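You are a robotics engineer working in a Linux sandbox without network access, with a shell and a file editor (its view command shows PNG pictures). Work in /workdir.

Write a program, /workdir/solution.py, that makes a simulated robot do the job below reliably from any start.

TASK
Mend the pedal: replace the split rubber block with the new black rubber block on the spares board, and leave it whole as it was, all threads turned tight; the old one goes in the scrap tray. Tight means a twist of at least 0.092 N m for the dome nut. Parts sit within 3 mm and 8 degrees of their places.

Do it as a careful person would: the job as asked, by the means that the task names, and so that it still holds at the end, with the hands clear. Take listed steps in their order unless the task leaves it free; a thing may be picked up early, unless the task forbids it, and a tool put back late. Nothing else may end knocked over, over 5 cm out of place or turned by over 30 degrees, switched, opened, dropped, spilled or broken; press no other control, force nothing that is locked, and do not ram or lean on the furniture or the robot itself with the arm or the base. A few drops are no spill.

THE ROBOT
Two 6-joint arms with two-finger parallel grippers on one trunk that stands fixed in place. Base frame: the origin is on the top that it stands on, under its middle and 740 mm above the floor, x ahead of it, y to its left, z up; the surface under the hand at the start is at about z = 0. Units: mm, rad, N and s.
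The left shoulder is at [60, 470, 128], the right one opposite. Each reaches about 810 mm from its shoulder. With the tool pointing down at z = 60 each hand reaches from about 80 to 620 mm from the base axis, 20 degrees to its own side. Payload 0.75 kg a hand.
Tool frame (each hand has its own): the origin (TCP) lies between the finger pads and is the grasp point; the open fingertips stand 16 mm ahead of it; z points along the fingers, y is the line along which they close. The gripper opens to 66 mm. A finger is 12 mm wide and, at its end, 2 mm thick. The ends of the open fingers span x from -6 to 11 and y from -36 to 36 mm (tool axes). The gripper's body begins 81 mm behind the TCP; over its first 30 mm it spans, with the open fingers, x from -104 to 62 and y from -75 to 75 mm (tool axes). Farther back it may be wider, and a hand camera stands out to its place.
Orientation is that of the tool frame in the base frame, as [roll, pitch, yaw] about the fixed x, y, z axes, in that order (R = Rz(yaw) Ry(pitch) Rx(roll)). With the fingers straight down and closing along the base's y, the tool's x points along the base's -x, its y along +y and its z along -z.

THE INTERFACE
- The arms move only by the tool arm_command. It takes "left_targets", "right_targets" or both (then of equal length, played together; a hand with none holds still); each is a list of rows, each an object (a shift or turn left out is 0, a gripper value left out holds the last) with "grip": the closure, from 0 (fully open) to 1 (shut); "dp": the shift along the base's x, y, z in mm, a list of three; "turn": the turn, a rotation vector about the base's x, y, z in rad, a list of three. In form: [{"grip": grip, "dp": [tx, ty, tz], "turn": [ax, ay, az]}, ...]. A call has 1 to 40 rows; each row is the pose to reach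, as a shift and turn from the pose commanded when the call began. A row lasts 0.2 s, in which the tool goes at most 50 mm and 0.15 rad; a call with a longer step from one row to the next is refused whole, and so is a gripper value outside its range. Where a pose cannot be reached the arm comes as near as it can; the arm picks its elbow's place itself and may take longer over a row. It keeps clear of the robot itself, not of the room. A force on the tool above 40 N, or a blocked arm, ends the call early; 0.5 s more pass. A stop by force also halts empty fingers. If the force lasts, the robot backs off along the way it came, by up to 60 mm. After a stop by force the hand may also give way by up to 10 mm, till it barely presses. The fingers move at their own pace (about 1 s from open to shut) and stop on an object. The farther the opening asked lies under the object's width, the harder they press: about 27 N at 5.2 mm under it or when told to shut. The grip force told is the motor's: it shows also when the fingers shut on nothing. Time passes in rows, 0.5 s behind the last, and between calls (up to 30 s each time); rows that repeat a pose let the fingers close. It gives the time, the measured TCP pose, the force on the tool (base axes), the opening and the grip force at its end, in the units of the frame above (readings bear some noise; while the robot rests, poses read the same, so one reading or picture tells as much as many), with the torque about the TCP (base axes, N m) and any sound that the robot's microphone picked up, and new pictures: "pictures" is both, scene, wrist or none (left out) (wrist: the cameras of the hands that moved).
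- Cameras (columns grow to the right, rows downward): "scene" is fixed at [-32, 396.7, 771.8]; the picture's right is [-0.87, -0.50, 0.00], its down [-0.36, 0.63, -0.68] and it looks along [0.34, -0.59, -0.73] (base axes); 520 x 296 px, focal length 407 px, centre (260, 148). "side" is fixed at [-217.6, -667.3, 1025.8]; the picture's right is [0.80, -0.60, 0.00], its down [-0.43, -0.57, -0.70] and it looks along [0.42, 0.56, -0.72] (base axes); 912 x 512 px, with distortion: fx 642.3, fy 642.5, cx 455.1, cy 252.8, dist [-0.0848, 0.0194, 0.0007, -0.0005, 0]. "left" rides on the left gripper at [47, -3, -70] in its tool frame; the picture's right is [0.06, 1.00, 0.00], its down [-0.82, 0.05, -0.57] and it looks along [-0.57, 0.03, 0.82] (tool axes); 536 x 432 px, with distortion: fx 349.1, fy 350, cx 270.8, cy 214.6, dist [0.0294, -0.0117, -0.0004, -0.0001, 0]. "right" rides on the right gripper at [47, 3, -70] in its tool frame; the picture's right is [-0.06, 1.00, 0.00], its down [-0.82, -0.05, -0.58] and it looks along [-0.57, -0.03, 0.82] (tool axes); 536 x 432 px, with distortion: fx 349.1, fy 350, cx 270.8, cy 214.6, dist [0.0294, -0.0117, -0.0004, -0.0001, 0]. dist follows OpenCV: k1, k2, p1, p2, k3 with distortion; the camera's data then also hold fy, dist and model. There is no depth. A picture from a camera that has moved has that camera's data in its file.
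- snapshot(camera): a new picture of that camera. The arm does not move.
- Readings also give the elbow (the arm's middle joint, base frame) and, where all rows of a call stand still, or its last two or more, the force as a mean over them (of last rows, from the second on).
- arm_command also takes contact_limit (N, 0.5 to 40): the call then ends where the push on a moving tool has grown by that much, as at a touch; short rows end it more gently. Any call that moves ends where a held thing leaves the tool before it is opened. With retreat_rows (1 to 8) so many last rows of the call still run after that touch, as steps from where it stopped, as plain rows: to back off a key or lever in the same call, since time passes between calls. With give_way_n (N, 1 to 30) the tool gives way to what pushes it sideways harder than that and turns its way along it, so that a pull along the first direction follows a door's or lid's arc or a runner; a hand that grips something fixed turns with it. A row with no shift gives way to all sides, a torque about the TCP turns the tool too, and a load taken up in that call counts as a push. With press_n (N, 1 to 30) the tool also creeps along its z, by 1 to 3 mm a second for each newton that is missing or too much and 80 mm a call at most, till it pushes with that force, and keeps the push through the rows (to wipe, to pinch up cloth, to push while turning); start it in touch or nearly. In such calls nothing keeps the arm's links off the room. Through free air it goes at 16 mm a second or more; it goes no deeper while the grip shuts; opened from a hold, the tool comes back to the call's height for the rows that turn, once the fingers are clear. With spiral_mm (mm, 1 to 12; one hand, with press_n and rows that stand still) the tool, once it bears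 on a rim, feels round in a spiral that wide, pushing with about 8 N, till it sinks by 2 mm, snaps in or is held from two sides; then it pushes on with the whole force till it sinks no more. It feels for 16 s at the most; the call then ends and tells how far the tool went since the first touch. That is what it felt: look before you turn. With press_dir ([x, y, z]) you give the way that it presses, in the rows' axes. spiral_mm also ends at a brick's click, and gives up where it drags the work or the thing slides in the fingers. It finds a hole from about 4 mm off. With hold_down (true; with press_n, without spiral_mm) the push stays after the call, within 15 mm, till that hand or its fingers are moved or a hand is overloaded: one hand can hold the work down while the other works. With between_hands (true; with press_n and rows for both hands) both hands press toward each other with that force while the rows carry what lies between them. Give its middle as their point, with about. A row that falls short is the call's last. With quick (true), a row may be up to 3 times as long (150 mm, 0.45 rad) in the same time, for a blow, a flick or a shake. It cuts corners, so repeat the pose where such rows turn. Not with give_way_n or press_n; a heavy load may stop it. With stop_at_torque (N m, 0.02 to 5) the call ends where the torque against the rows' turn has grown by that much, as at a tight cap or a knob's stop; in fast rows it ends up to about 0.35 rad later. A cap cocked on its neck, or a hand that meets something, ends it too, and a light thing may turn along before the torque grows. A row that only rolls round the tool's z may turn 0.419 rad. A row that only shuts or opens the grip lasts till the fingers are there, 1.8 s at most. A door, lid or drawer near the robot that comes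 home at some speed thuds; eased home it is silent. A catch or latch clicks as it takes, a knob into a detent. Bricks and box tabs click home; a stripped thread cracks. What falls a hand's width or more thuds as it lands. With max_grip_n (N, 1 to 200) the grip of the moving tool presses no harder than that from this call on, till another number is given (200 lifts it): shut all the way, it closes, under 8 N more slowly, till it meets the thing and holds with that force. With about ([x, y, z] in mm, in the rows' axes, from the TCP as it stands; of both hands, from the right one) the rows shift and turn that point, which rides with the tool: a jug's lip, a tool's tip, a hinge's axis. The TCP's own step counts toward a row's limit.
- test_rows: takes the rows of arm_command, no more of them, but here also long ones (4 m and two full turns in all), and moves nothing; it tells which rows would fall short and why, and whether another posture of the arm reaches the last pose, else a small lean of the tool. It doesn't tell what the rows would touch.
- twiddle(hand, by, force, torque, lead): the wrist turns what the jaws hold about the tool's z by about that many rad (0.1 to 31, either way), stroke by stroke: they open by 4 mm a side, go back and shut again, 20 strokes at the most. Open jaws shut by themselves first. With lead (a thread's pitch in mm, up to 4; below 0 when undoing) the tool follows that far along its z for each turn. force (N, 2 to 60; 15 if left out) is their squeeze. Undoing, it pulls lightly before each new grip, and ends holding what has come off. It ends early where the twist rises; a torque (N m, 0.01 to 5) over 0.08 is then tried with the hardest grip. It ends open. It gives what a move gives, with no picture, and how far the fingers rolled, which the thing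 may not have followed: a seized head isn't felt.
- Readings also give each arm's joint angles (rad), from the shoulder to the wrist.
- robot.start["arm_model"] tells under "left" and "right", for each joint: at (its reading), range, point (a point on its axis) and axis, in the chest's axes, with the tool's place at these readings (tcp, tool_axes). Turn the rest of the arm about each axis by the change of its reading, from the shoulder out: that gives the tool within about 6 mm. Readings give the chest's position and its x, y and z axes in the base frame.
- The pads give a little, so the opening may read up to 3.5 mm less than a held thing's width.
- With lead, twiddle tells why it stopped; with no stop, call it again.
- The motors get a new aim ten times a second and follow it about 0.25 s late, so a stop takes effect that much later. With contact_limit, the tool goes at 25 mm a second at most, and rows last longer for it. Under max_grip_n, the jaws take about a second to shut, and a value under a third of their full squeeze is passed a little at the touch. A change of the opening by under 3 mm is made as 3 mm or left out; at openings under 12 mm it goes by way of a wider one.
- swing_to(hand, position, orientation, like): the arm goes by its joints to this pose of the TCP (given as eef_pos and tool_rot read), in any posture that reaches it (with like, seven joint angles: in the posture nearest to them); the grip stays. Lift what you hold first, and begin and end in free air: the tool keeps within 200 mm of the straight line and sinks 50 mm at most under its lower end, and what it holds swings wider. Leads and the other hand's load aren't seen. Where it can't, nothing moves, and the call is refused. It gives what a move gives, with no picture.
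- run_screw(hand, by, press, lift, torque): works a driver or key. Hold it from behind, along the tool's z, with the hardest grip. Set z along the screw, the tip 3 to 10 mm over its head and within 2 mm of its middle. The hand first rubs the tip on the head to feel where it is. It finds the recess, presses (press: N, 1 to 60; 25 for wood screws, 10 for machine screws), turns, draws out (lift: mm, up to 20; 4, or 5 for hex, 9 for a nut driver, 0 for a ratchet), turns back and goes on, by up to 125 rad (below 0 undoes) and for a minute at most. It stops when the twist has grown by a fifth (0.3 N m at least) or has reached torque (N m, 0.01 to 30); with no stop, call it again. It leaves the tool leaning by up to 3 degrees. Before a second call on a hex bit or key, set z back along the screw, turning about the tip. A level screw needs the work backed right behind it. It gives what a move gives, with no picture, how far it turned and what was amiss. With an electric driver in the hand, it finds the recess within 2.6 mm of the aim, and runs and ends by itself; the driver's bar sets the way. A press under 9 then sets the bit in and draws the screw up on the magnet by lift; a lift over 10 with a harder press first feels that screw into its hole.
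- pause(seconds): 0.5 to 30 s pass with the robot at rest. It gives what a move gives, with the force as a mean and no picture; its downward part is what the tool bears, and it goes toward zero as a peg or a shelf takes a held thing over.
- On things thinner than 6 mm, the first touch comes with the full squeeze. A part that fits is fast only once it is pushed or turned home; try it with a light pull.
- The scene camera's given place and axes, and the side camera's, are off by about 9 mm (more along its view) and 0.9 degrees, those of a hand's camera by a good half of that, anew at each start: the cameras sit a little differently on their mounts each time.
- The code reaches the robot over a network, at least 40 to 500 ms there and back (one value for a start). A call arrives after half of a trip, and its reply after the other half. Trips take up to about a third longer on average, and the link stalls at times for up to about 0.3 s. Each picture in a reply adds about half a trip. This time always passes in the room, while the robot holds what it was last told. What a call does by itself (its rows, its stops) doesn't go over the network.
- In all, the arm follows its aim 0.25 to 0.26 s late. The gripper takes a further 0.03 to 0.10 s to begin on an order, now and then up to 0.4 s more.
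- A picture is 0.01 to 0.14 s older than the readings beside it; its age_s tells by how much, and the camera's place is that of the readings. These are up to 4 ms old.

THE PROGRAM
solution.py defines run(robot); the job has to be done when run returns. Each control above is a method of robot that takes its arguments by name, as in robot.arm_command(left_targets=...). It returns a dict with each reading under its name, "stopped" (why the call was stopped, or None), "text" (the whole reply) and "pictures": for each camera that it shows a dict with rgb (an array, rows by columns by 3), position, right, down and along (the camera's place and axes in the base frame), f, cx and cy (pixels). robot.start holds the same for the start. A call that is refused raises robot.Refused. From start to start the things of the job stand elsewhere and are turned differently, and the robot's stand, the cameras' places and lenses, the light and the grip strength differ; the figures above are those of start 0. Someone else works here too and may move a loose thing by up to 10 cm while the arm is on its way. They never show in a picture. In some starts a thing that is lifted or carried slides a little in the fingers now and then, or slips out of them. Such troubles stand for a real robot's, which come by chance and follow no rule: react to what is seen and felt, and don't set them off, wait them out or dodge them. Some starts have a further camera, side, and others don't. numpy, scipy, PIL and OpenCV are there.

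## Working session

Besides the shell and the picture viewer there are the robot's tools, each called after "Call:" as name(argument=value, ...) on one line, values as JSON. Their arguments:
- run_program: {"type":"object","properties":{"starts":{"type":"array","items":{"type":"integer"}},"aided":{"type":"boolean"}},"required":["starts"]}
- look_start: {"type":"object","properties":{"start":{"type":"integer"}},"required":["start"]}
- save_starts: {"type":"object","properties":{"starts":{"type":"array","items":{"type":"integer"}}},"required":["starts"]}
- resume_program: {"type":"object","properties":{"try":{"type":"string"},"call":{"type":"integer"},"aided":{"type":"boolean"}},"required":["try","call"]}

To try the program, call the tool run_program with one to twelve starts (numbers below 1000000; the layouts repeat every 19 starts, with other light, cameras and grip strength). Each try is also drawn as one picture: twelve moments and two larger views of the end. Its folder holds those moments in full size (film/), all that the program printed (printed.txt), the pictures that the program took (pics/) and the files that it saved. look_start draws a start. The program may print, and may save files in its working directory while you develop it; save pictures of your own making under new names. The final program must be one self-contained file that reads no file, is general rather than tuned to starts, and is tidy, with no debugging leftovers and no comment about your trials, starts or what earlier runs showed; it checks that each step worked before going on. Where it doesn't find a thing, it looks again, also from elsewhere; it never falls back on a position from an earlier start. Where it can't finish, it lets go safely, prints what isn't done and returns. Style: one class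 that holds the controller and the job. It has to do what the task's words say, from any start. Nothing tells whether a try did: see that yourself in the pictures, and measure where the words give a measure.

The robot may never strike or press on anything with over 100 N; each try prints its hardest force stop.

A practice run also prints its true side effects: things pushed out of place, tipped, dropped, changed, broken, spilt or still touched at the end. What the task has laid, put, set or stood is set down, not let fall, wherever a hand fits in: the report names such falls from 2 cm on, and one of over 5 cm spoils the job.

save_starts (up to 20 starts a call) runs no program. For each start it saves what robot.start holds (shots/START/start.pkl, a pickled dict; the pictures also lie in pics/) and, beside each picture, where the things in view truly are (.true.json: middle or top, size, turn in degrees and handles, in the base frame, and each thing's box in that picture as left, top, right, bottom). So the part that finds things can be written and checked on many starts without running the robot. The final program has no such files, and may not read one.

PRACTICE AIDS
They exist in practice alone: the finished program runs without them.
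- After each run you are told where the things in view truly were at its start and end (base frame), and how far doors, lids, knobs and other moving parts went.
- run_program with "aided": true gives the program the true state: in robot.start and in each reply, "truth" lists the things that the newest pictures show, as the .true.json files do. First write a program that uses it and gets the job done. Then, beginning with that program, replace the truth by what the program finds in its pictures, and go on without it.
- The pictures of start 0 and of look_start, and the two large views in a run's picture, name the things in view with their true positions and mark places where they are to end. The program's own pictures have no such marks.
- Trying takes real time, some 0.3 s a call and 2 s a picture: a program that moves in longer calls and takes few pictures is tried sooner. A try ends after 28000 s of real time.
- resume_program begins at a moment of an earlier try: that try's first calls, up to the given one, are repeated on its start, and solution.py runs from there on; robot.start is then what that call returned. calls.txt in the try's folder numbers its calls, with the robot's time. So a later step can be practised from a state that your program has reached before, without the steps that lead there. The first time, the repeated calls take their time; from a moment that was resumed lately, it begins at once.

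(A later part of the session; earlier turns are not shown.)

```bash
cd /workdir/my; cat core.py
```

```text
import itertools
from types import SimpleNamespace as Record

import cv2
import numpy as np
from numpy.linalg import inv, norm
from scipy.ndimage import gaussian_filter1d
from scipy.optimize import least_squares
from scipy.spatial import ConvexHull
from scipy.spatial.transform import Rotation

# ---------------------------------------------------------------- poses (4 x 4; mm, rad)

X, Y, Z = np.eye(3)
PI = np.pi


def turn(vector):
    return cv2.Rodrigues(np.asarray(vector, float))[0]


def rotvec(R):
    return Rotation.from_matrix(R).as_rotvec()


def frame(p=(0, 0, 0), R=np.eye(3)):
    T = np.eye(4)
    T[:3, :3], T[:3, 3] = R, p
    return T


def flat(x=0, y=0, z=0, yaw=0):
    return frame((x, y, z), turn(Z * yaw))


def spun(axis, angle):
    return frame(R=turn(axis * angle))


def carry(T, points):
    return np.asarray(points, float) @ T[:3, :3].T + T[:3, 3]


def twist(x):
    return frame(x[:3], turn(x[3:]))


def untwist(T):
    return np.r_[T[:3, 3], rotvec(T[:3, :3])]


def gap(A, B):
    """Shift and turn, in base axes, that take pose B to pose A."""
    return np.r_[A[:3, 3] - B[:3, 3], rotvec(A[:3, :3] @ B[:3, :3].T)]


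def yaw_of(T):
    return np.arctan2(T[1, 0], T[0, 0])


def wrap(angle, period=2 * PI):
    return (angle + period / 2) % period - period / 2


def facing(T, like):
    """A pose, or the one turned half round on the spot, whichever is more like another."""
    return T if like is None or T[:3, 0] @ like[:3, 0] >= 0 else frame(T[:3, 3], turn(Z * PI) @ T[:3, :3])


def between(A, B, share):
    step = gap(B, A) * share
    return frame(A[:3, 3] + step[:3], turn(step[3:]) @ A[:3, :3])


def pointing_down(p, yaw=0., lean=0.):
    """A tool pose with the fingers down, turned by yaw and leant about the closing line."""
    return frame(p, turn(Z * yaw) @ np.diag([-1., 1, -1]) @ turn(Y * lean))


# ---------------------------------------------------------------- the arm

SHOULDER = np.array([60., 470, 128])
MIRROR = {'left': np.array([-1, 1, 1, -1, 1, -1.]), 'right': np.ones(6)}
UPPER_ARM, FOREARM, HAND, LONGEST = np.array([59.7, 0, 300]), 300., 199.7, 594.
LOWEST = np.array([-2.9, -1.7, .36, -2.9, .25, -2.95])
HIGHEST = np.array([2.9, 1.17, 3., 2.9, 2.12, 2.95])
DEAD_BAND = np.array([.003, .016, .006, .003, .004, .004])


def forward(shoulder, q):
    T = frame(shoulder)
    shifts = (0 * Z, 0 * Z, UPPER_ARM, FOREARM * Z, 0 * Z, 0 * Z)
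    for axis, shift, angle in zip((Z, Y, Y, Z, Y, Z), shifts, q):
        T = T @ frame(shift, turn(axis * angle))
    return T @ frame(HAND * Z)


def backward(shoulder, T, roll=0.):
    """Joint angles for a tool pose (elbow up, last joint nearest to roll), or None."""
    wrist = T[:3, 3] - HAND * T[:3, 2] - shoulder
    upper, span = norm(UPPER_ARM), norm(wrist)
    bend = (span ** 2 - upper ** 2 - FOREARM ** 2) / (2 * upper * FOREARM)
    if abs(bend) >= 1:
        return None
    bend, crank = np.arccos(bend), np.arctan2(UPPER_ARM[0], UPPER_ARM[2])
    waist = np.arctan2(wrist[1], wrist[0])
    lift = (np.arctan2(norm(wrist[:2]), wrist[2]) - crank
            - np.arctan2(FOREARM * np.sin(bend), upper + FOREARM * np.cos(bend)))
    R = (turn(Z * waist) @ turn(Y * (lift + bend + crank))).T @ T[:3, :3]
    return np.array([waist, lift, bend + crank, np.arctan2(R[1, 2], R[0, 2]),
                     np.arccos(np.clip(R[2, 2], -1, 1)),
                     roll + wrap(np.arctan2(R[2, 1], -R[2, 0]) - roll)])


def reach_for(shoulder, T, roll=0., most=1.2):
    """Joint angles for a tool pose; at arm's length the tool leans as much as it has to."""
    out = T[:3, 3] - shoulder
    axis = np.cross(out, Z) / norm(out[:2])
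    for lean in np.arange(0, most + .001, .004):
        R = turn(axis * lean) @ T[:3, :3]
        if norm(out - HAND * R[:, 2]) < LONGEST:
            return backward(shoulder, frame(T[:3, 3], R), roll)
    return None


# ---------------------------------------------------------------- shapes: lists of convex solids

def solid(points, tone='any', creases=True, cut=None):
    """The hull of the points. Its tone says how its outline stands out in a picture.

    cut: a height at which it is only cut off, and has no edges.
    """
    points = np.asarray(points, float)
    hull = ConvexHull(points)
    planes = hull.equations
    edges = [(np.delete(corners, k), (planes[i], planes[j]))
             for i, (corners, beside) in enumerate(zip(hull.simplices, hull.neighbors))
             for k, j in enumerate(beside) if j > i and planes[i, :3] @ planes[j, :3] < .9999]
    edges = [edge for edge in edges if (points[edge[0], 2] != cut).any()]
    ends, faces = (np.array(column) for column in zip(*edges))
    sharp = ((faces[:, 0, :3] * faces[:, 1, :3]).sum(1) < .9) & creases
    return Record(points=points, ends=ends, faces=faces, sharp=sharp, tone=tone,
                  planes=np.unique(planes.round(5), axis=0))


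def placed(T, shape):
    back = inv(T)
    return [Record(points=carry(T, s.points), ends=s.ends, faces=s.faces @ back, sharp=s.sharp,
                   tone=s.tone, planes=s.planes @ back) for s in shape]


def apart(shape, other):
    """A lower bound of the distance between two shapes."""
    def beyond(a, b):
        return (b.points @ a.planes[:, :3].T + a.planes[:, 3]).min(0).max()
    return min((max(beyond(a, b), beyond(b, a)) for a in shape for b in other), default=np.inf)


def box(length, width, z0, z1, x=0., y=0.):
    return [(x + a * length / 2, y + b * width / 2, z)
            for a in (-1, 1) for b in (-1, 1) for z in (z0, z1)]


def lathe(rings, sides=16):
    angles = (np.arange(sides) + .5) * 2 * PI / sides
    return [(r * np.cos(a), r * np.sin(a), z) for r, z in rings for a in angles]


TIP = 16.2
FINGER = np.array([(8.47, -.05, TIP), (8.47, 1.52, TIP), (-1.51, -.05, TIP), (-1.51, 1.52, TIP),
                   (14.49, 2.98, -14), (14.49, 14.94, -14), (-12.38, 2.98, -14), (-12.38, 14.94, -14)])
FINGER_END = [[solid(FINGER * (1, side, 1), 'dark', False, -14)] for side in (-1, 1)]
FINGER_WHOLE = [[solid(np.vstack([FINGER[:4], FINGER[:4] + 2.2 * (FINGER[4:] - FINGER[:4])])
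                       * (1, side, 1))] for side in (-1, 1)]
FINGER_BASE = [[solid(box(56, 22, -70, -42, y=18 * side))] for side in (-1, 1)]
GRIPPER = [solid(points) for points in (box(44, 150, -95, -70, x=4), box(64, 28, -92, -67, x=31),
                                        box(128, 60, -138, -95, x=-50), box(84, 84, -240, -130))]


def fingers(width, halves=FINGER_WHOLE):
    return placed(flat(y=-width / 2), halves[0]) + placed(flat(y=width / 2), halves[1])


def hand_body(width):
    return GRIPPER + fingers(width, FINGER_BASE)


POLE = [solid(lathe([(56, 0), (56, 85)], 8)), solid(lathe([(32, 85), (32, 900)], 8))]
ARM_FEET = [solid(lathe([(75, 0), (75, 250)], 8) + SHOULDER * (1, side, 0)) for side in (-1, 1)]
TABLE = [solid(box(3000, 3000, -300, 0))]

# The pedal's frame stands on the table under its middle, with x along the row of rods.
RODS, BLOCK_SEAT, PLATE_SEAT, NUT_SEAT, NUT_FREE, ROD_TOP = 34., 88., 121., 124., 130.2, 134.
FAR_EDGE = 520.
HOLDER = [solid(box(128.8, 98.8, 0, 35), 'blue')]
FRAME = [solid(box(100, 32, 35, ROD_TOP))]
SPINDLE = [solid(lathe([(7.6, 124.4), (3.9, 134)]))]
ROD_PAIR = [solid(lathe([(3, 55), (3, ROD_TOP - .8), (2.3, ROD_TOP)]) + X * x, cut=55) for x in (RODS, -RODS)]
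BLOCK, SPLIT_BLOCK = ([solid(box(24, 24, -29.5, 29.5) + box(20, 20, -33, 33), tone, False)]
                      for tone in ('dark', 'grey'))
PLATE = [solid(points, 'grey') for points in (box(93.4, 26.4, 0, 3.4), box(35.7, 1.4, 0, 10.7, y=-13.8),
                                              box(35.7, 1.4, 0, 10.7, y=13.8))]
NUT = placed(spun(Z, PI / 6), [solid(lathe([(6.95, 0), (6.95, 10.5)], 6), 'copper'),
                               solid(lathe([(5.6, 10.5), (3.05, 15.5)]), 'copper', False),
                               solid(lathe([(3.2, -.1), (3.1, .5)]), 'dark', False, .5)])
TRAY = [solid(box(150, 120, 0, 30), 'red')]
TRAY_WALLS = [solid(points) for side in (-1, 1)
              for points in (box(6, 120, 0, 30, x=72 * side), box(150, 6, 0, 30, y=57 * side))]
BOARD = [solid(box(180, 140, 0, 12))]
LEAFLET, LEAFLET_WITH_MARGIN = ([solid(box(193, width, 0, 1, x=96.5) + box(2, width, 264, 265, x=96.5))]
                                for width in (420, 460))


# ---------------------------------------------------------------- fitting shapes to pictures

def make_view(picture):
    """A picture without distortion, with its camera."""
    rgb, f = picture['rgb'], picture['f']
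    K = np.array([[f, 0, picture['cx']], [0, f, picture['cy']], [0, 0, 1]])
    if 'dist' in picture:
        lens = K.copy()
        lens[1, 1] = picture['fy']
        maps = cv2.initUndistortRectifyMap(lens, np.asarray(picture['dist'], float), None, K,
                                           rgb.shape[1::-1], cv2.CV_32FC1)
        rgb = cv2.remap(rgb, *maps, cv2.INTER_CUBIC, borderMode=cv2.BORDER_REPLICATE)
    axes = np.array([picture['right'], picture['down'], picture['along']]).T
    return Record(rgb=rgb, f=f, centre=K[:2, 2] - .5, size=np.array(rgb.shape[1::-1]),
                  camera=frame(picture['position'], Rotation.from_matrix(axes).as_matrix()))


def pixels(view, P):
    return P[..., :2] / np.maximum(P[..., 2:], 1e-3) * view.f + view.centre


def hidden(P, shape, margin=0.):
    """Which points (camera frame) lie behind a solid of the shape."""
    behind = np.zeros(len(P), bool)
    for s in shape:
        slope = P @ s.planes[:, :3].T
        slope[np.abs(slope) < 1e-9] = 1e-9
        t = (margin - .03 - s.planes[:, 3]) / slope
        behind |= np.where(slope < 0, t, 0).max(1) < np.minimum(np.where(slope > 0, t, 1).min(1), 1)
    return behind


def outline(view, shape, cover=(), step=4.):
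    """Points along the visible edges of a shape (camera frame), with their outward normals."""
    rows = []
    for k, s in enumerate(shape):
        front = s.faces[:, :, 3] > 0
        rim = front[:, 0] != front[:, 1]
        A, B = s.points[s.ends[:, 0]], s.points[s.ends[:, 1]]
        use = (rim | (front.all(1) & s.sharp)) & (A[:, 2] > 8) & (B[:, 2] > 8)
        A, B, rim = A[use], B[use], rim[use]
        along = pixels(view, B) - pixels(view, A)
        length = norm(along, axis=1) + 1e-9
        count = np.clip(np.round(length / step), 1, 200).astype(int)
        edge = np.repeat(np.arange(len(count)), count)
        t = (np.arange(count.sum()) - np.repeat(np.cumsum(count) - count, count) + .5) / count[edge]
        P = A[edge] + t[:, None] * (B - A)[edge]
        N = (along[:, ::-1] * (1, -1) / length[:, None])[edge]
        N *= np.sign((N * (pixels(view, P) - pixels(view, s.points.mean(0)))).sum(1))[:, None]
        rows.append(np.c_[P, N, (length / count / step)[edge], rim[edge], np.full(len(edge), k)])
    rows = np.vstack(rows)
    uv = pixels(view, rows[:, :3])
    rows = rows[((uv > 3) & (uv < view.size - 4)).all(1)]
    rows = rows[~hidden(rows[:, :3], shape) & ~hidden(rows[:, :3], cover, .8)]
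    tone = np.where(rows[:, 6] > 0, np.array([s.tone for s in shape])[rows[:, 7].astype(int)], 'any')
    return Record(P=rows[:, :3], uv=pixels(view, rows[:, :3]), N=rows[:, 3:5], weight=rows[:, 5], tone=tone)


def edges_across(view, line, reach):
    """Offsets and strengths (0 to 1) of the picture's edges across each point of an outline."""
    step = max(.5, reach / 20)
    offsets = np.arange(-reach, reach + step / 2, step)
    profile, rgb = 0, view.rgb.astype(np.float32)
    for aside in (-1.5, 0, 1.5):
        at = (line.uv + aside * line.N[:, ::-1] * (1, -1))[:, None] + offsets[:, None] * line.N[:, None]
        profile = profile + cv2.remap(rgb, at.astype(np.float32), None, cv2.INTER_LINEAR,
                                      borderMode=cv2.BORDER_REPLICATE) / 3
    blur = max(.7 / step, .8)
    slope = gaussian_filter1d(profile, blur, axis=1, order=1, mode='nearest') * blur * 2.5
    level = gaussian_filter1d(profile, 3 * blur, axis=1, mode='nearest')
    copper = np.maximum(slope / (level + 12) @ (-1, 0, 1), 0)
    slope /= level.mean(2, keepdims=True) + 30
    r = norm(slope, axis=2) / 1.7
    r[line.tone == 'copper'] = copper[line.tone == 'copper']
    for tone, colour in (('blue', (1, 0, -1)), ('dark', (1 / 3, 1 / 3, 1 / 3))):
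        r[line.tone == tone] = np.maximum(slope[line.tone == tone] @ colour, 0)
    before, r, after = r[:, :-2], r[:, 1:-1], r[:, 2:]
    fine = np.clip(.5 * (before - after) / np.minimum(before - 2 * r + after, -1e-9), -1, 1)
    return offsets[1:-1] + fine * step, ((r >= before) & (r > after)) * r ** 2 / (r ** 2 + .12 ** 2)


def fit(view, shape, pose, spread, cover=(), reaches=(10, 6, 3, 3), expected=None):
    """Moves a shape from pose till its edges lie on those of the picture.

    spread: how far (3 shifts, 3 turns, in the shape's own axes) it may be from the expected pose.
    """
    to_camera = inv(view.camera)
    T, T0 = to_camera @ pose, to_camera @ (pose if expected is None else expected)
    cover = placed(to_camera, cover)
    prior = np.diag(1 / np.asarray(spread, float) ** 2)
    for reach in reaches:
        line = outline(view, placed(T, shape), cover)
        if len(line.P) < 6:
            return Record(pose=pose, score=0., length=0., info=np.zeros((6, 6)))
        offsets, strength = edges_across(view, line, reach + 2)
        M = carry(inv(T), line.P)
        for sigma in np.geomspace(reach * .6, max(reach * .2, .6), 6):
            P = carry(T, M)
            off = offsets - ((pixels(view, P) - line.uv) * line.N).sum(1)[:, None]
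            pull = strength * np.exp(-.5 * (off / sigma) ** 2)
            total = pull.sum(1)
            weight = line.weight * total / (total + .3) / (2 * sigma) ** 2
            G = np.c_[line.N, -(line.N * P[:, :2]).sum(1) / P[:, 2]] * (view.f / P[:, 2:]) @ T[:3, :3]
            J = np.c_[G, np.cross(M, G)]
            info = J.T @ (J * weight[:, None])
            drive = J.T @ (weight * (pull * off).sum(1) / (total + 1e-9)) - prior @ untwist(inv(T0) @ T)
            T = T @ twist(np.linalg.solve(info + prior, drive))
    hits = (strength * np.exp(-.5 * off ** 2)).max(1)
    return Record(pose=view.camera @ T, score=hits @ line.weight / line.weight.sum(),
                  length=line.weight.sum(), info=info)


# ---------------------------------------------------------------- finding things by their colour

def painted(view, shape):
    """The pixels that a shape covers."""
    image = np.zeros(view.rgb.shape[:2], np.uint8)
    to_camera = inv(view.camera)
    for s in shape:
        P = carry(to_camera, s.points)
        P = P[P[:, 2] > 5]
        if len(P) > 2:
            corners = np.round(np.clip(pixels(view, P), -3e4, 3e4) * 8).astype(np.int32)
            cv2.fillConvexPoly(image, cv2.convexHull(corners), 1, shift=3)
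    return image > 0


def grown(mask, by):
    return cv2.dilate(mask.astype(np.uint8), np.ones((2 * by + 1,) * 2, np.uint8)) > 0


def ground(view, uv, height):
    """Where a pixel's ray comes down to a height."""
    ray = view.camera[:3, :3] @ np.r_[(uv - view.centre) / view.f, 1]
    return view.camera[:3, 3] + ray * (height - view.camera[2, 3]) / min(ray[2], -.1)


def tints(view):
    """Each pixel's redness, yellowness and lightness."""
    level = np.log(cv2.GaussianBlur(view.rgb, (0, 0), 1) + np.float32(8))
    return np.dstack([level[..., 0] - level[..., 1], level[..., 1] - level[..., 2], level.mean(2)])


def wood_tint(pictures, guess=(.27, .37, 4.8), radii=(.18, .13, .1)):
    """The tint of the table's wood in a camera's pictures: the commonest one near a guess."""
    samples = np.vstack([picture[::6, ::6].reshape(-1, 3) for picture in pictures])
    for radius in radii:
        near = samples[(norm(samples[:, :2] - guess[:2], axis=1) < radius) & (samples[:, 2] > 3.9)]
        if len(near) > 300:
            guess = np.median(near, axis=0)
    return guess


def colours(view):
    """Masks of the colours that tell the things apart, measured against the table's wood."""
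    picture = tints(view)
    red, yellow, light = cv2.split(picture - np.float32(wood_tint([picture], view.arm.wood, (.07,))))
    blue, scarlet = (red + yellow < -.56) & (yellow < -.28), (red - 1.2 * yellow > .42) & (yellow < -.06)
    return {'wood': (np.hypot(red, yellow) < .14) & (light > -.7),
            'blue': blue & (light > -1),
            'red': scarlet & (light > -1),
            'any blue': blue,
            'any red': scarlet | (red > .45) & (yellow < .05),
            'dark': light < np.where(yellow < -.2, -.55, -.75),
            'grey': (red + yellow < -.22) | (yellow < -.15) & (red < .2),
            'copper': ~grown(~grown((red > .1) & (yellow > np.maximum(red - .28, -.1)) & (light > -1.5), 2), 2),
            'white': (np.hypot(red + .18, yellow + .24) < .11) & (light > -.1)}


def filled(view, shape, cover):
    """The share of a shape's uncovered pixels that have its colour."""
    part = painted(view, shape) & ~painted(view, cover)
    return (part & colours(view)[shape[0].tone]).sum() / (part.sum() + 1)


def patches(view, tone, cover):
    """The uncovered pixels, those with a tone, and those of the plain tops that things may stand on."""
    masks = colours(view)
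    clear = ~grown(painted(view, [s for s in cover if s.tone not in ('blue', 'red')]), 3)
    own, plain = masks[tone], masks['wood']
    for base in (s for s in cover if s.tone in ('blue', 'red')):
        top = painted(view, [Record(points=base.points[base.points[:, 2] > base.points[:, 2].mean()])])
        clear &= ~grown(painted(view, [base]), 3) | ~grown(~top, 3)
        bare = top & masks['any ' + base.tone]
        own, plain = own & ~bare, plain | bare
    return Record(tone=tone, clear=clear, own=own & clear, plain=plain)


def slide(view, masks, shape, T, rounds):
    """Slides a shape over the table onto the patch of its colour, and rates how well it fills it."""
    body = np.vstack([s.points for s in shape if s.tone == masks.tone])
    middle = body.mean(0)
    window = middle + (body - middle) * 1.25 + np.sign(body - middle) * 4

    def shown(*parts):
        return painted(view, [Record(points=carry(T, points)) for points in parts])

    def centre(patch):
        m = cv2.moments(patch.view(np.uint8), True)
        return ground(view, np.array([m['m10'], m['m01']]) / m['m00'], carry(T, middle)[2])

    for left in range(rounds, -1, -1):
        seen = masks.clear & ~shown(*(s.points for s in shape if s.tone != masks.tone))
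        expected, around = shown(body) & seen, shown(window) & seen
        patch = around & masks.own
        if not expected.any() or not patch.any():
            return Record(pose=T, overlap=0., share=0.)
        if left:
            T = frame((centre(patch) - centre(expected)) * (1, 1, 0)) @ T
    ring = around & ~expected
    alone = min(1, 4 * (ring & masks.plain).sum() / (ring.sum() + 1))
    return Record(pose=T, overlap=alone * (expected & patch).sum() / (expected | patch).sum(),
                  share=expected.sum() / area_of(view, carry(T, body)))


def area_of(view, points):
    uv = pixels(view, carry(inv(view.camera), points))
    return cv2.contourArea(cv2.convexHull(uv.astype(np.float32))) + 1


def on_table(spot):
    """Whether a spot is on the part of the table where the work lies, away from the arms' feet."""
    x, y = spot[0], abs(spot[1])
    return -100 < x < FAR_EDGE and y < 480 and np.hypot(x - SHOULDER[0], y - SHOULDER[1]) > 150


def match(view, shape, rests, cover):
    """Poses on the table in which a shape fills a patch of its first solid's colour, the best first.

    rests: the ways in which it may stand, as poses over the origin.
    """
    masks, found = patches(view, shape[0].tone, cover), []
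    _, _, stats, centres = cv2.connectedComponentsWithStats(grown(masks.own, 1).view(np.uint8))
    for k, rest in itertools.product(np.argsort(-stats[1:, 4])[:12] + 1, rests):
        points = carry(rest, shape[0].points)
        spot = ground(view, centres[k], points[:, 2].mean()) * (1, 1, 0)
        if on_table(spot) and .15 < stats[k, 4] / area_of(view, points + spot) < 3:
            best = max((slide(view, masks, shape, flat(*spot, yaw) @ rest, 2) for yaw in np.arange(0, PI, PI / 8)),
                       key=lambda m: m.overlap)
            for step in (PI / 16, PI / 32):
                T = best.pose
                best = max((slide(view, masks, shape, frame(T[:3, 3], turn(Z * a) @ T[:3, :3]), 2)
                            for a in (-step, 0, step)), key=lambda m: m.overlap)
            found.append(best)
    least = .3 if masks.tone == 'copper' else .5
    return sorted((m for m in found if m.share > .3 and m.overlap > least), key=lambda m: -m.overlap)


# ---------------------------------------------------------------- a plan of the table

CELL = 4.
CELLS = np.stack(np.meshgrid(np.arange(40, 640, CELL), np.arange(-440, 480, CELL), [0.], indexing='ij'),
                 -1)[:, :, 0]


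def cell_of(points):
    cells = np.clip(((points - CELLS[0, 0]) / CELL).round().astype(int), 0, np.array(CELLS.shape) - 1)
    return cells[..., 0], cells[..., 1]


def table_plan(views, covers):
    """For each cell of the table, the share of the pictures that show there wood, paper and an edge."""
    counts = np.zeros((4,) + CELLS.shape[:2], np.float32)
    for view, cover in zip(views, covers):
        masks, clear = colours(view), ~grown(painted(view, cover), 4)
        light = np.log(cv2.GaussianBlur(view.rgb, (0, 0), 1).mean(2) + 8)
        edges = grown(np.abs(light - cv2.GaussianBlur(light, (0, 0), 3)) > .06, 2)
        P = carry(inv(view.camera), CELLS)
        near = (P[..., 2] > 0) & (norm(P, axis=2) < 640)
        uv = pixels(view, P).astype(np.float32)
        for count, mask in zip(counts, (masks['wood'], masks['white'], edges, clear)):
            count += near * cv2.remap((mask & clear).view(np.uint8), uv, None, cv2.INTER_NEAREST)
    wood, paper, edges = counts[:3] / np.maximum(counts[3], 1)
    return Record(wood=wood, paper=paper, edges=edges)


def leaflet_on(plan):
    """The pose of the standing leaflet: the foot line of the largest patch of paper."""
    paper = (plan.paper > .4) & (plan.wood < .25)
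    paper = cv2.morphologyEx(paper.view(np.uint8), cv2.MORPH_OPEN, np.ones((2, 2), np.uint8))
    count, labels, stats, _ = cv2.connectedComponentsWithStats(grown(paper, 2).view(np.uint8))
    if count < 2 or stats[1:, 4].max() * CELL ** 2 < 15000:
        return None
    points = CELLS[(labels == 1 + np.argmax(stats[1:, 4])) & (paper > 0)]

    def depth(yaw):
        behind = points @ turn(Z * yaw)[:, 0]
        return behind.mean() - np.percentile(behind, 3)

    T = spun(Z, min(np.arange(-.5, .5, .02), key=depth))
    points = carry(inv(T), points)
    foot = np.percentile(points[:, 0], 2)
    return T @ flat(foot, np.percentile(points[points[:, 0] < foot + 40, 1], (1, 99)).mean())


def board_on(plan):
    """The pose of the spares board: a rectangle of edges round plain wood."""
    edges = plan.edges * (cv2.blur(plan.wood, (5, 5)) > .6)
    around = np.mgrid[-32:33, -32:33].transpose(1, 2, 0) * CELL
    best = .25, None
    for yaw in np.arange(0, PI, PI / 60):
        out = (np.abs(around @ turn(Z * yaw)[:2, :2]) - (90, 70)).max(2)
        rim, inside = (np.float32(m / m.sum()) for m in (np.abs(out) < 5, out < -12))
        score = (cv2.filter2D(edges, -1, rim - inside, borderType=cv2.BORDER_CONSTANT)
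                 * cv2.filter2D(plan.wood, -1, inside, borderType=cv2.BORDER_CONSTANT))
        if score.max() > best[0]:
            best = score.max(), flat(*CELLS.reshape(-1, 3)[np.argmax(score)], yaw)
    return best[1]
```

```bash
cd /workdir/my; sed -n 1,430p job.py
```

```text
from core import *

# ---------------------------------------------------------------- the job

USUAL_ERRORS = np.array([.03, .02, .02, .04, .03, .03, 4, 4, 4, .008, .008, .008])
SIGHT = np.array([-.4, 0, .917])
HEX, PITCH = PI / 3, 1.
TIGHT = .125  # N m as read at the wrist: the 0.092 that is asked for, plus the joint's friction
FIRM = .15  # what is aimed for, as long as the fingers can give it

# How a part is held, in its own frame: the fingers close along y, on a width of `across` that is `squashed` to
# that share, and their tips pass the point at height `pinch` by `depth`; when it is upside down, the point
# `under`. Its foot lies at height `foot`. `twins` are the turns that make no difference to it, `sides` the
# further ones by which a grasp may differ, and `makeshifts` those that will do where there is little room.
NUT_HOLD = Record(across=12, squashed=1, opening=22, pinch=6., under=(0, 0, 5), depth=3., foot=0.,
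                  twins=[spun(Z, k * HEX) for k in range(6)], sides=[flat()],
                  makeshifts=[spun(Z, -.35), spun(Z, .35)])
PLATE_HOLD = Record(across=28, squashed=1, opening=41, pinch=6.5, under=(-27, 0, 3), depth=3.5, foot=0.,
                    twins=[flat()], sides=[flat(), spun(Z, PI)], makeshifts=[flat(-10), flat(10)])
BLOCK_HOLD = Record(across=24, squashed=.955, opening=40, pinch=18., under=None, depth=10., foot=-33.,
                    twins=[spun(Z, k * PI / 2) @ spun(X, end) for k in range(4) for end in (0, PI)],
                    sides=[flat()], makeshifts=[])

# The ways in which things may rest on a level top, the upright one first.
NUT_RESTS = [flat(), flat(z=15.5) @ spun(X, PI), flat(z=6) @ spun(Y, PI / 2) @ flat(z=-7, yaw=PI / 2)]
PLATE_RESTS = [flat(), flat(z=10.7) @ spun(X, PI)]
BLOCK_RESTS = [flat(z=33), flat(z=12) @ spun(Y, PI / 2)]


def sighting(view, found, shift, angle):
    """A fit as a measurement in its camera's frame, no surer than that shift and angle."""
    spread = inv(found.info + np.eye(6) * 1e-4) + np.diag([shift ** 2] * 3 + [angle ** 2] * 3)
    return Record(view=view, back=inv(found.pose) @ view.camera, weight=np.linalg.cholesky(inv(spread)).T)


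class PedalJob:
    def __init__(self, robot):
        self.robot, self.reading = robot, robot.start
        self.arms = []
        for name, side in (('left', 1), ('right', -1)):
            arm = Record(name=name, side=side, shoulder=SHOULDER * (1, side, 1),
                         offsets=np.zeros(6), play=np.zeros(6), load=None, finger_fits=[], wood=None)
            read = self.motors(arm)[1]
            arm.aim = self.motors(arm)[0]
            arm.mount = arm.stated_mount = inv(read) @ make_view(robot.start['pictures'][name]).camera
            self.arms.append(arm)
        self.views, self.pedal_fits, self.pedal = [], [], flat()
        self.things = []
        self.holder = self.add('holder', HOLDER + SPINDLE + ROD_PAIR, flat())
        self.plate = self.add('end plate', PLATE, flat(z=PLATE_SEAT), PLATE_HOLD, PLATE_RESTS)
        self.nuts = [self.add(name, NUT, flat(x, 0, NUT_SEAT, PI / 2), NUT_HOLD, NUT_RESTS)
                     for name, x in (('first dome nut', RODS), ('second dome nut', -RODS))]
        self.old, self.kept = (self.add(name, SPLIT_BLOCK, flat(x, z=BLOCK_SEAT), BLOCK_HOLD, BLOCK_RESTS)
                               for name, x in (('split block', RODS), ('sound block', -RODS)))
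        self.new = self.add('new block', BLOCK, None, BLOCK_HOLD, BLOCK_RESTS)
        self.new.seat = self.old.seat
        for nut in self.nuts:
            nut.seat = flat(nut.pose[0, 3], z=NUT_FREE)
        self.tray = self.add('scrap tray', TRAY)
        self.leaflet, self.board = self.add('leaflet', LEAFLET_WITH_MARGIN), self.add('spares board', BOARD)
        self.pedal_found, self.free, self.tries = False, None, 0
        self.dice = np.random.default_rng(0)

    @property
    def doubt(self):
        """Grows when a step keeps failing: things may then lie askew, and other grasps and spots are tried."""
        return max(0, self.tries - 1)

    def note(self, *words):
        pass

    # ------------------------------------------------------------ what is where

    def add(self, name, shape, seat=None, hold=None, rests=(flat(),)):
        """A thing is `on` the 'table', the 'pedal' or an arm, which its pose is relative to, or not yet found.

        seat: its pose on the pedal, if it begins there. It isn't `sure` when it has to be looked for.
        """
        self.things.append(Record(name=name, shape=shape, hold=hold, rests=rests, seat=seat, pose=seat,
                                  on=None if seat is None else 'pedal', sure=seat is not None))
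        return self.things[-1]

    def holder_of(self, thing):
        return next((arm for arm in self.arms if arm.load is thing), None)

    def where(self, thing):
        if thing.on == 'arm':
            return self.tool(self.holder_of(thing)) @ thing.pose
        return self.pedal @ thing.pose if thing.on == 'pedal' else thing.pose

    def pedal_shape(self, *without):
        return [s for t in self.things if t.on == 'pedal' and not any(t is w for w in without)
                for s in placed(t.pose, t.shape)]

    def scene(self, *without):
        places = ('table', 'pedal') if self.pedal_found else ('table',)
        return POLE + [s for t in self.things if t.on in places and not any(t is w for w in without)
                       for s in placed(self.where(t), t.shape)]

    def obstacles(self, thing):
        """What is in the way of the fingers round a thing: not the top that it stands on."""
        height = self.support(thing.pose[:3, 3], thing) if thing.on == 'table' else 0
        below = self.tray if height == 4 else self.board if height == 12 else thing
        return self.scene(thing, below) + (placed(self.tray.pose, TRAY_WALLS) if height == 4 else [])

    def hand(self, arm):
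        """The hand with what it holds, in the tool's frame."""
        load = placed(arm.load.pose, arm.load.shape) if arm.load else []
        return fingers(self.width(arm)) + hand_body(self.width(arm) if load else 66) + load

    # ------------------------------------------------------------ readings

    def motors(self, arm):
        """The joint angles and the tool's pose as the motors read them."""
        R = Rotation.from_euler('xyz', self.reading[arm.name + '_tool_rot']).as_matrix()
        return (np.delete(self.reading[arm.name + '_joint angles'], 2) * MIRROR[arm.name],
                frame(self.reading[arm.name + '_eef_pos'], R))

    def tool(self, arm, motors=None, offsets=None):
        """Where the tool truly is, as far as the calibration tells."""
        q, read = motors or self.motors(arm)
        offsets = arm.offsets if offsets is None else offsets
        return forward(arm.shoulder, q + offsets) @ inv(forward(arm.shoulder, q)) @ read

    def joints(self, arm):
        q = self.motors(arm)[0] + arm.offsets
        exact = backward(arm.shoulder, self.tool(arm), q[5])
        return q if exact is None else exact

    def width(self, arm):
        return self.reading[arm.name + '_width']

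    def look(self, arm):
        view = make_view(self.robot.snapshot(camera=arm.name)['pictures'][arm.name])
        view.arm, view.motors, view.width = arm, self.motors(arm), self.width(arm)
        view.camera = self.tool(arm) @ arm.mount
        return view

    def fingers_in(self, view):
        return placed(view.camera @ inv(view.arm.mount), fingers(view.width))

    # ------------------------------------------------------------ motion

    def reset(self, arm, q):
        """Swings to a posture, after which the commanded pose is known exactly."""
        T = forward(arm.shoulder, q)
        self.reading = self.robot.swing_to(
            hand=arm.name, position=T[:3, 3].tolist(), like=np.insert(q * MIRROR[arm.name], 2, 0).tolist(),
            orientation=Rotation.from_matrix(T[:3, :3]).as_euler('xyz').tolist())
        arm.aim, arm.play = q, np.zeros(6)

    def follow(self, arm, path, width=None, until=None, **options):
        """Plays joint angles row by row, taking up the dead band of each joint that turns back.

        Tells whether it got to the end. A stop is an error unless its reason holds the words `until`.
        """
        q, aim, play, aims = self.joints(arm), arm.aim, arm.play, []
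        for goal in path:
            pushed = np.clip(play + (goal - q) / .002, -1, 1) * (np.abs(goal - q) > 1e-7)
            aim = np.clip(aim + goal - q + DEAD_BAND * (pushed - play), LOWEST - (0, 0, .06, 0, 0, 0), HIGHEST)
            q, play = goal, pushed
            aims.append(aim)
        arm.play = play
        grip = {} if width is None else {'grip': 1 - width / 66}
        for first in range(0, len(aims), 40):
            start = forward(arm.shoulder, arm.aim)
            steps = [gap(forward(arm.shoulder, aim), start) for aim in aims[first:first + 40]]
            rows = [dict(dp=step[:3].tolist(), turn=step[3:].tolist(), **grip) for step in steps]
            self.reading = self.robot.arm_command(**{arm.name + '_targets': rows}, **options)
            arm.aim = aims[first + len(steps) - 1]
            stopped = self.reading['stopped']
            if stopped and 'the measured one' in stopped:
                arm.aim, arm.play = self.motors(arm)[0], np.zeros(6)
            elif stopped or 'press_n' in options:  # the commanded pose has gone as far as the tool
                arm.aim = self.reach(arm, frame(self.motors(arm)[1][:3, 3], start[:3, :3]), arm.aim[5])
            if stopped and (until is None or until not in stopped):
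                raise RuntimeError(f'the {arm.name} arm was stopped: {stopped}')
            if stopped:
                return False
            if 'out of reach' in self.reading['text']:
                raise RuntimeError(f'the {arm.name} arm fell short')
        return True

    def swing(self, arm, q, goal):
        """Rows from one posture to another, joint by joint."""
        poses = [forward(arm.shoulder, step) for step in np.linspace(q, goal, 5)]
        speed = 4 * np.max([norm(gap(A, B).reshape(2, 3), axis=1) for A, B in zip(poses, poses[1:])], axis=0)
        return list(np.linspace(q, goal, int(max(speed[0] / 22, speed[1] / .1)) + 2)[1:])

    def reach(self, arm, pose, roll=0.):
        q = reach_for(arm.shoulder, pose, roll)
        if q is None:
            raise RuntimeError(f'a place is out of reach of the {arm.name} arm')
        return q

    def line(self, arm, q, pose, step=20.):
        """Rows that take the tool straight from a posture to a pose."""
        start, path = forward(arm.shoulder, q), [q]
        far = norm(gap(pose, start).reshape(2, 3), axis=1)
        for share in np.linspace(0, 1, int(max(far[0] / step, far[1] / .08)) + 2)[1:]:
            path.append(self.reach(arm, between(start, pose, share), path[-1][5]))
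        return path[1:]

    def posture(self, arm, pose, lean=0.):
        """The joint angles for a pose, if the arm gets there without leaning by more than that."""
        q = reach_for(arm.shoulder, pose, most=lean)
        return q if q is not None and self.allowed(arm, q, .05) else None

    def allowed(self, arm, q, margin=0.):
        return (LOWEST + margin < q - arm.offsets).all() and (q - arm.offsets < HIGHEST - margin).all()

    def room(self, arm, path):
        """The least distance of the hand from the table and the things on it, over some postures."""
        hand, scene = self.hand(arm), self.scene() + ARM_FEET + TABLE
        return min(apart(placed(forward(arm.shoulder, q), hand), scene) for q in path)

    def route(self, arm, goal):
        """The lowest way to a posture that keeps clear of everything, or None.

        The hand turns on the way, or if need be at its start, at its end or at home.
        """
        def raised(q, level):
            T = forward(arm.shoulder, q)
            return self.line(arm, q, flat(z=level - T[2, 3]) @ T) if level > T[2, 3] else [q]

        q, home, best = self.joints(arm), self.home(arm), (8, None)
        for way, level in itertools.product(range(4), range(130, 350, 30)):
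            if best[0] >= (24 if way < 3 else 14):
                break
            up, down = raised(q, level), raised(goal, level)[::-1] + [goal]
            turning = [None, up[-1], down[0], home][way]
            stops = up[-1:] + [np.r_[turning[:5], roll] for roll in (q[5], goal[5]) if way] + down[:1]
            across = [row for a, b in zip(stops, stops[1:]) for row in self.swing(arm, a, b)]
            leaving = 10 if len(up) == 1 else 0  # a tight spot may always be left
            room = min(25, self.room(arm, across), max(self.room(arm, up[-1:]), leaving))
            if room > best[0] + 1 and all(self.allowed(arm, row) for row in up[1:] + down):
                best = room, up + up[-1:] + across + down
        return best[1]

    def travel(self, arm, goal, width=None):
        path = self.route(arm, goal)
        if path is None:
            raise RuntimeError(f'the {arm.name} hand has no free way')
        self.follow(arm, path, width)

    def go(self, arm, pose, width=None, step=20., near=.8, tries=4):
        """Goes straight to a pose, and makes up for falling short."""
        for tried in range(1, tries + 3):
            path = self.line(arm, self.joints(arm), pose, step)
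            self.follow(arm, path, width)
            off = gap(forward(arm.shoulder, path[-1]), self.tool(arm))
            self.note('go', off * (1, 1, 1, 57, 57, 57), 'lag', ((arm.aim - self.motors(arm)[0]) * 1e3).round())
            if norm(off[:3]) < near and norm(off[3:]) < near / 60 or tried >= tries and norm(off[:3]) < 3.5:
                break
        if norm(off[:3]) > 10:
            raise RuntimeError(f'the {arm.name} hand does not get to its goal')

    def roll(self, q, to, step=.4):
        """Rows that only turn the last joint."""
        return list(np.linspace(q, np.r_[q[:5], to], int(abs(to - q[5]) / step) + 2))

    def grip(self, arm, width, **options):
        self.follow(arm, [self.joints(arm)], width, **options)

    def home(self, arm):
        return backward(arm.shoulder, pointing_down((290, 400 * arm.side, 300), -.3 * arm.side))

    def viewpoints(self, arm, target, distances, room=25):
        """Postures in which the hand's camera has a point in view, ahead of the fingers."""
        for yaw, lean, tilt, distance in itertools.product(np.arange(-PI, PI, PI / 6), (.45, .2, -.1, -.4, -.7),
                                                           (0, -.3, .3), distances):
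            R = (pointing_down(target, yaw, lean) @ spun(X, tilt))[:3, :3]
            q = self.posture(arm, frame(target - R @ (arm.mount[:3, 3] + distance * SIGHT), R))
            if q is not None and self.room(arm, [q]) > room:
                yield q

    # ------------------------------------------------------------ calibration

    def fit_fingers(self, view):
        """Finds the fingers in a picture, which tells how the camera sits on its hand."""
        arm, shape = view.arm, fingers(view.width, FINGER_END)
        expected, spread = view.camera @ inv(arm.stated_mount), (5, 5, 7, .01, .01, .01)
        starts = [view.camera @ inv(arm.mount)]
        if not arm.finger_fits:
            starts += [expected @ flat(x, y, z) for x in (-5, 5) for y in (-5, 5) for z in (-7, 7)]
        best = max((fit(view, shape, T, spread, reaches=(24, 12, 6, 3, 3), expected=expected) for T in starts),
                   key=lambda f: f.score)
        if best.score > .65:
            arm.finger_fits.append(sighting(view, best, .15, .001))
            self.calibrate()

    def calibrate(self):
        """Joint offsets and camera mounts that best explain all fits of the fingers and the pedal."""
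        def unpack(x):
            return {arm.name: (part[:6], arm.stated_mount @ twist(part[6:]))
                    for arm, part in zip(self.arms, x[:24].reshape(2, 12))}

        def misfits(x):
            errors, pedal = unpack(x), flat(x[24], x[25], 0, x[26])
            rows = [x[:24] / np.tile(USUAL_ERRORS, 2)]
            for arm in self.arms:
                tool = inv(errors[arm.name][1])
                rows += [s.weight @ untwist(s.back @ tool) for s in arm.finger_fits]
            for s in self.pedal_fits:
                offsets, mount = errors[s.view.arm.name]
                camera = self.tool(s.view.arm, s.view.motors, offsets) @ mount
                rows.append(s.weight @ untwist(s.back @ inv(camera) @ pedal))
            return np.concatenate(rows)

        start = [np.r_[arm.offsets, untwist(inv(arm.stated_mount) @ arm.mount)] for arm in self.arms]
        start = np.r_[start[0], start[1], self.pedal[:2, 3], yaw_of(self.pedal)]
        scale = np.r_[USUAL_ERRORS, USUAL_ERRORS, 10, 10, .03]
        result = least_squares(lambda step: misfits(start + step * scale), np.zeros(27), loss='soft_l1',
                               f_scale=2., max_nfev=25, ftol=1e-4)
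        x = start + result.x * scale
        for arm in self.arms:
            arm.offsets, arm.mount = unpack(x)[arm.name]
        self.pedal = flat(x[24], x[25], 0, x[26])
        for view in self.views:
            view.camera = self.tool(view.arm, view.motors) @ view.arm.mount
        return norm(result.fun[len(result.fun) - 6 * len(self.pedal_fits):].reshape(-1, 6), axis=1)

    def fit_pedal(self, view):
        """The pedal's pose as one picture shows it, or None."""
        shape, cover = self.pedal_shape(), self.fingers_in(view)
        starts = [self.pedal] + [facing(m.pose, self.pedal) for m in match(view, shape, [flat()], cover)[:2]]
        fits = [fit(view, shape, T, (30, 30, 20, .06, .06, .15), cover, (20, 12, 6, 3, 3)) for T in starts]
        masks = patches(view, 'blue', cover)
        fits = [f for f in fits if f.score > .45 and slide(view, masks, shape, f.pose, 0).overlap > .55]
        return max(fits, key=lambda f: f.score, default=None)

    def learn_arm(self, arm):
        """Looks at the pedal from many sides, and so learns the arm's errors."""
        choice = sorted(self.viewpoints(arm, carry(self.pedal, (0, 0, 80)), (210, 265, 320), 40),
                        key=lambda q: forward(arm.shoulder, q)[2, 2])
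        choice = np.array(choice[:max(25, sum(forward(arm.shoulder, q)[2, 2] < -.87 for q in choice))])
        weights, chosen, misfits = (1, 1, 1, 1.5, 1.5, .4), [], None
        far = -norm((choice - self.joints(arm)) * weights, axis=1)
        for _ in range(8):
            chosen.append(choice[np.argmax(far)])
            far = np.min([norm((choice - q) * weights, axis=1) for q in chosen], axis=0)
        for q in chosen[:1] + sorted(chosen[1:], key=lambda q: q[5]):
            if self.route(arm, q) is None:
                continue
            self.travel(arm, q)
            view = self.look(arm)
            self.views.append(view)
            found = self.fit_pedal(view)
            self.note('cal', arm.name, found and (round(found.score, 2), gap(found.pose, self.pedal) * (1, 1, 1, 57, 57, 57)))
            if found:
                self.pedal_fits.append(sighting(view, found, .35, .002))
                misfits = self.calibrate()
        self.travel(arm, self.home(arm))
        self.note('misfits', misfits, arm.offsets * 1e3)
        if sum(s.view.arm is arm for s in self.pedal_fits) < 3 or np.percentile(misfits, 80) > 10:
            raise RuntimeError(f'the {arm.name} hand\'s pictures of the pedal do not agree')

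    # ------------------------------------------------------------ finding things

    def survey(self):
        """Pictures of the table from above."""
        views = []
        for arm in self.arms:
            self.use(arm)
            self.travel(arm, self.home(arm))
            for bearing, radius, width in ((.6, 270, 22), (.95, 300, 66), (1.4, 280, 66), (1.15, 430, 66)):
                yaw = -arm.side * bearing
                pose = pointing_down(arm.shoulder + turn(Z * yaw) @ (radius, 0, 180), yaw, .2)
                goal = self.reach(arm, pose)
                self.follow(arm, self.swing(arm, self.joints(arm), goal) + [goal] * 2, None if arm.load else width)
                views.append(self.look(arm))
        return views

    def candidates(self, views, shape, rests, cover):
        """Where a thing may be, going by all these pictures; the likeliest first."""
        found = [m for view in views for m in match(view, shape, rests, self.fingers_in(view) + cover)]
        ranked = []
        while found:
            spots = np.array([m.pose[:2, 3] for m in found])
            near = norm(spots[:, None] - spots, axis=2) < 55
            worth = np.array([m.overlap ** 2 * min(m.share, .8) for m in found])
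            group = near[np.argmax(near @ worth)]
            ranked.append(found[np.argmax(worth * group)].pose)
            found = [m for m, taken in zip(found, group) if not taken]
        return ranked

    def fit_leaflet(self, pose):
        if pose is None:
            return None
        pose = pose @ flat(-10)
        best = max((fit(view, LEAFLET, pose, (10, 25, .5, .003, .003, .06),
                        self.fingers_in(view) + self.screens(self.leaflet), (24, 12, 6, 3)) for view in self.views),
                   key=lambda f: f.score * f.length)
        return flat(*best.pose[:2, 3], 0, yaw_of(best.pose)) @ flat(-3) if best.score > .4 else pose

    def map_table(self):
        """Finds the leaflet, the board and the free parts of the table."""
        plan = table_plan(self.views, [self.fingers_in(view) + self.scene(self.leaflet, self.board)
                                       for view in self.views])
        for thing, pose in ((self.leaflet, self.fit_leaflet(leaflet_on(plan))), (self.board, board_on(plan))):
            thing.pose, thing.on = pose, None if pose is None else 'table'
        self.free = cv2.distanceTransform(np.pad((plan.wood > .7) & (plan.edges < .4), 1).view(np.uint8),
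                                          cv2.DIST_L2, 5)[1:-1, 1:-1] * CELL

    def locate_pedal(self, views):
        found = self.candidates(views, self.pedal_shape(), [flat()], POLE)
        if not found:
            raise RuntimeError('the pedal is not to be seen')
        self.pedal, self.pedal_found = facing(found[0], self.pedal), True

    def get_ready(self):
        self.views, self.pedal_fits = [], []
        for arm in self.arms:
            self.reset(arm, self.home(arm))
        self.views = self.survey()
        for arm in self.arms:
            arm.wood = wood_tint([tints(view) for view in self.views if view.arm is arm])
        for view in sorted(self.views, key=lambda view: -view.width):
            self.fit_fingers(view)
        self.locate_pedal(self.views)
        self.map_table()
        for arm in self.arms:
            self.use(arm)
            self.learn_arm(arm)
        self.map_table()
        self.find_split_block()
        self.holder.sure = True

    def see_pedal(self, view, *without):
        """Follows the pedal in a picture from near by."""
```

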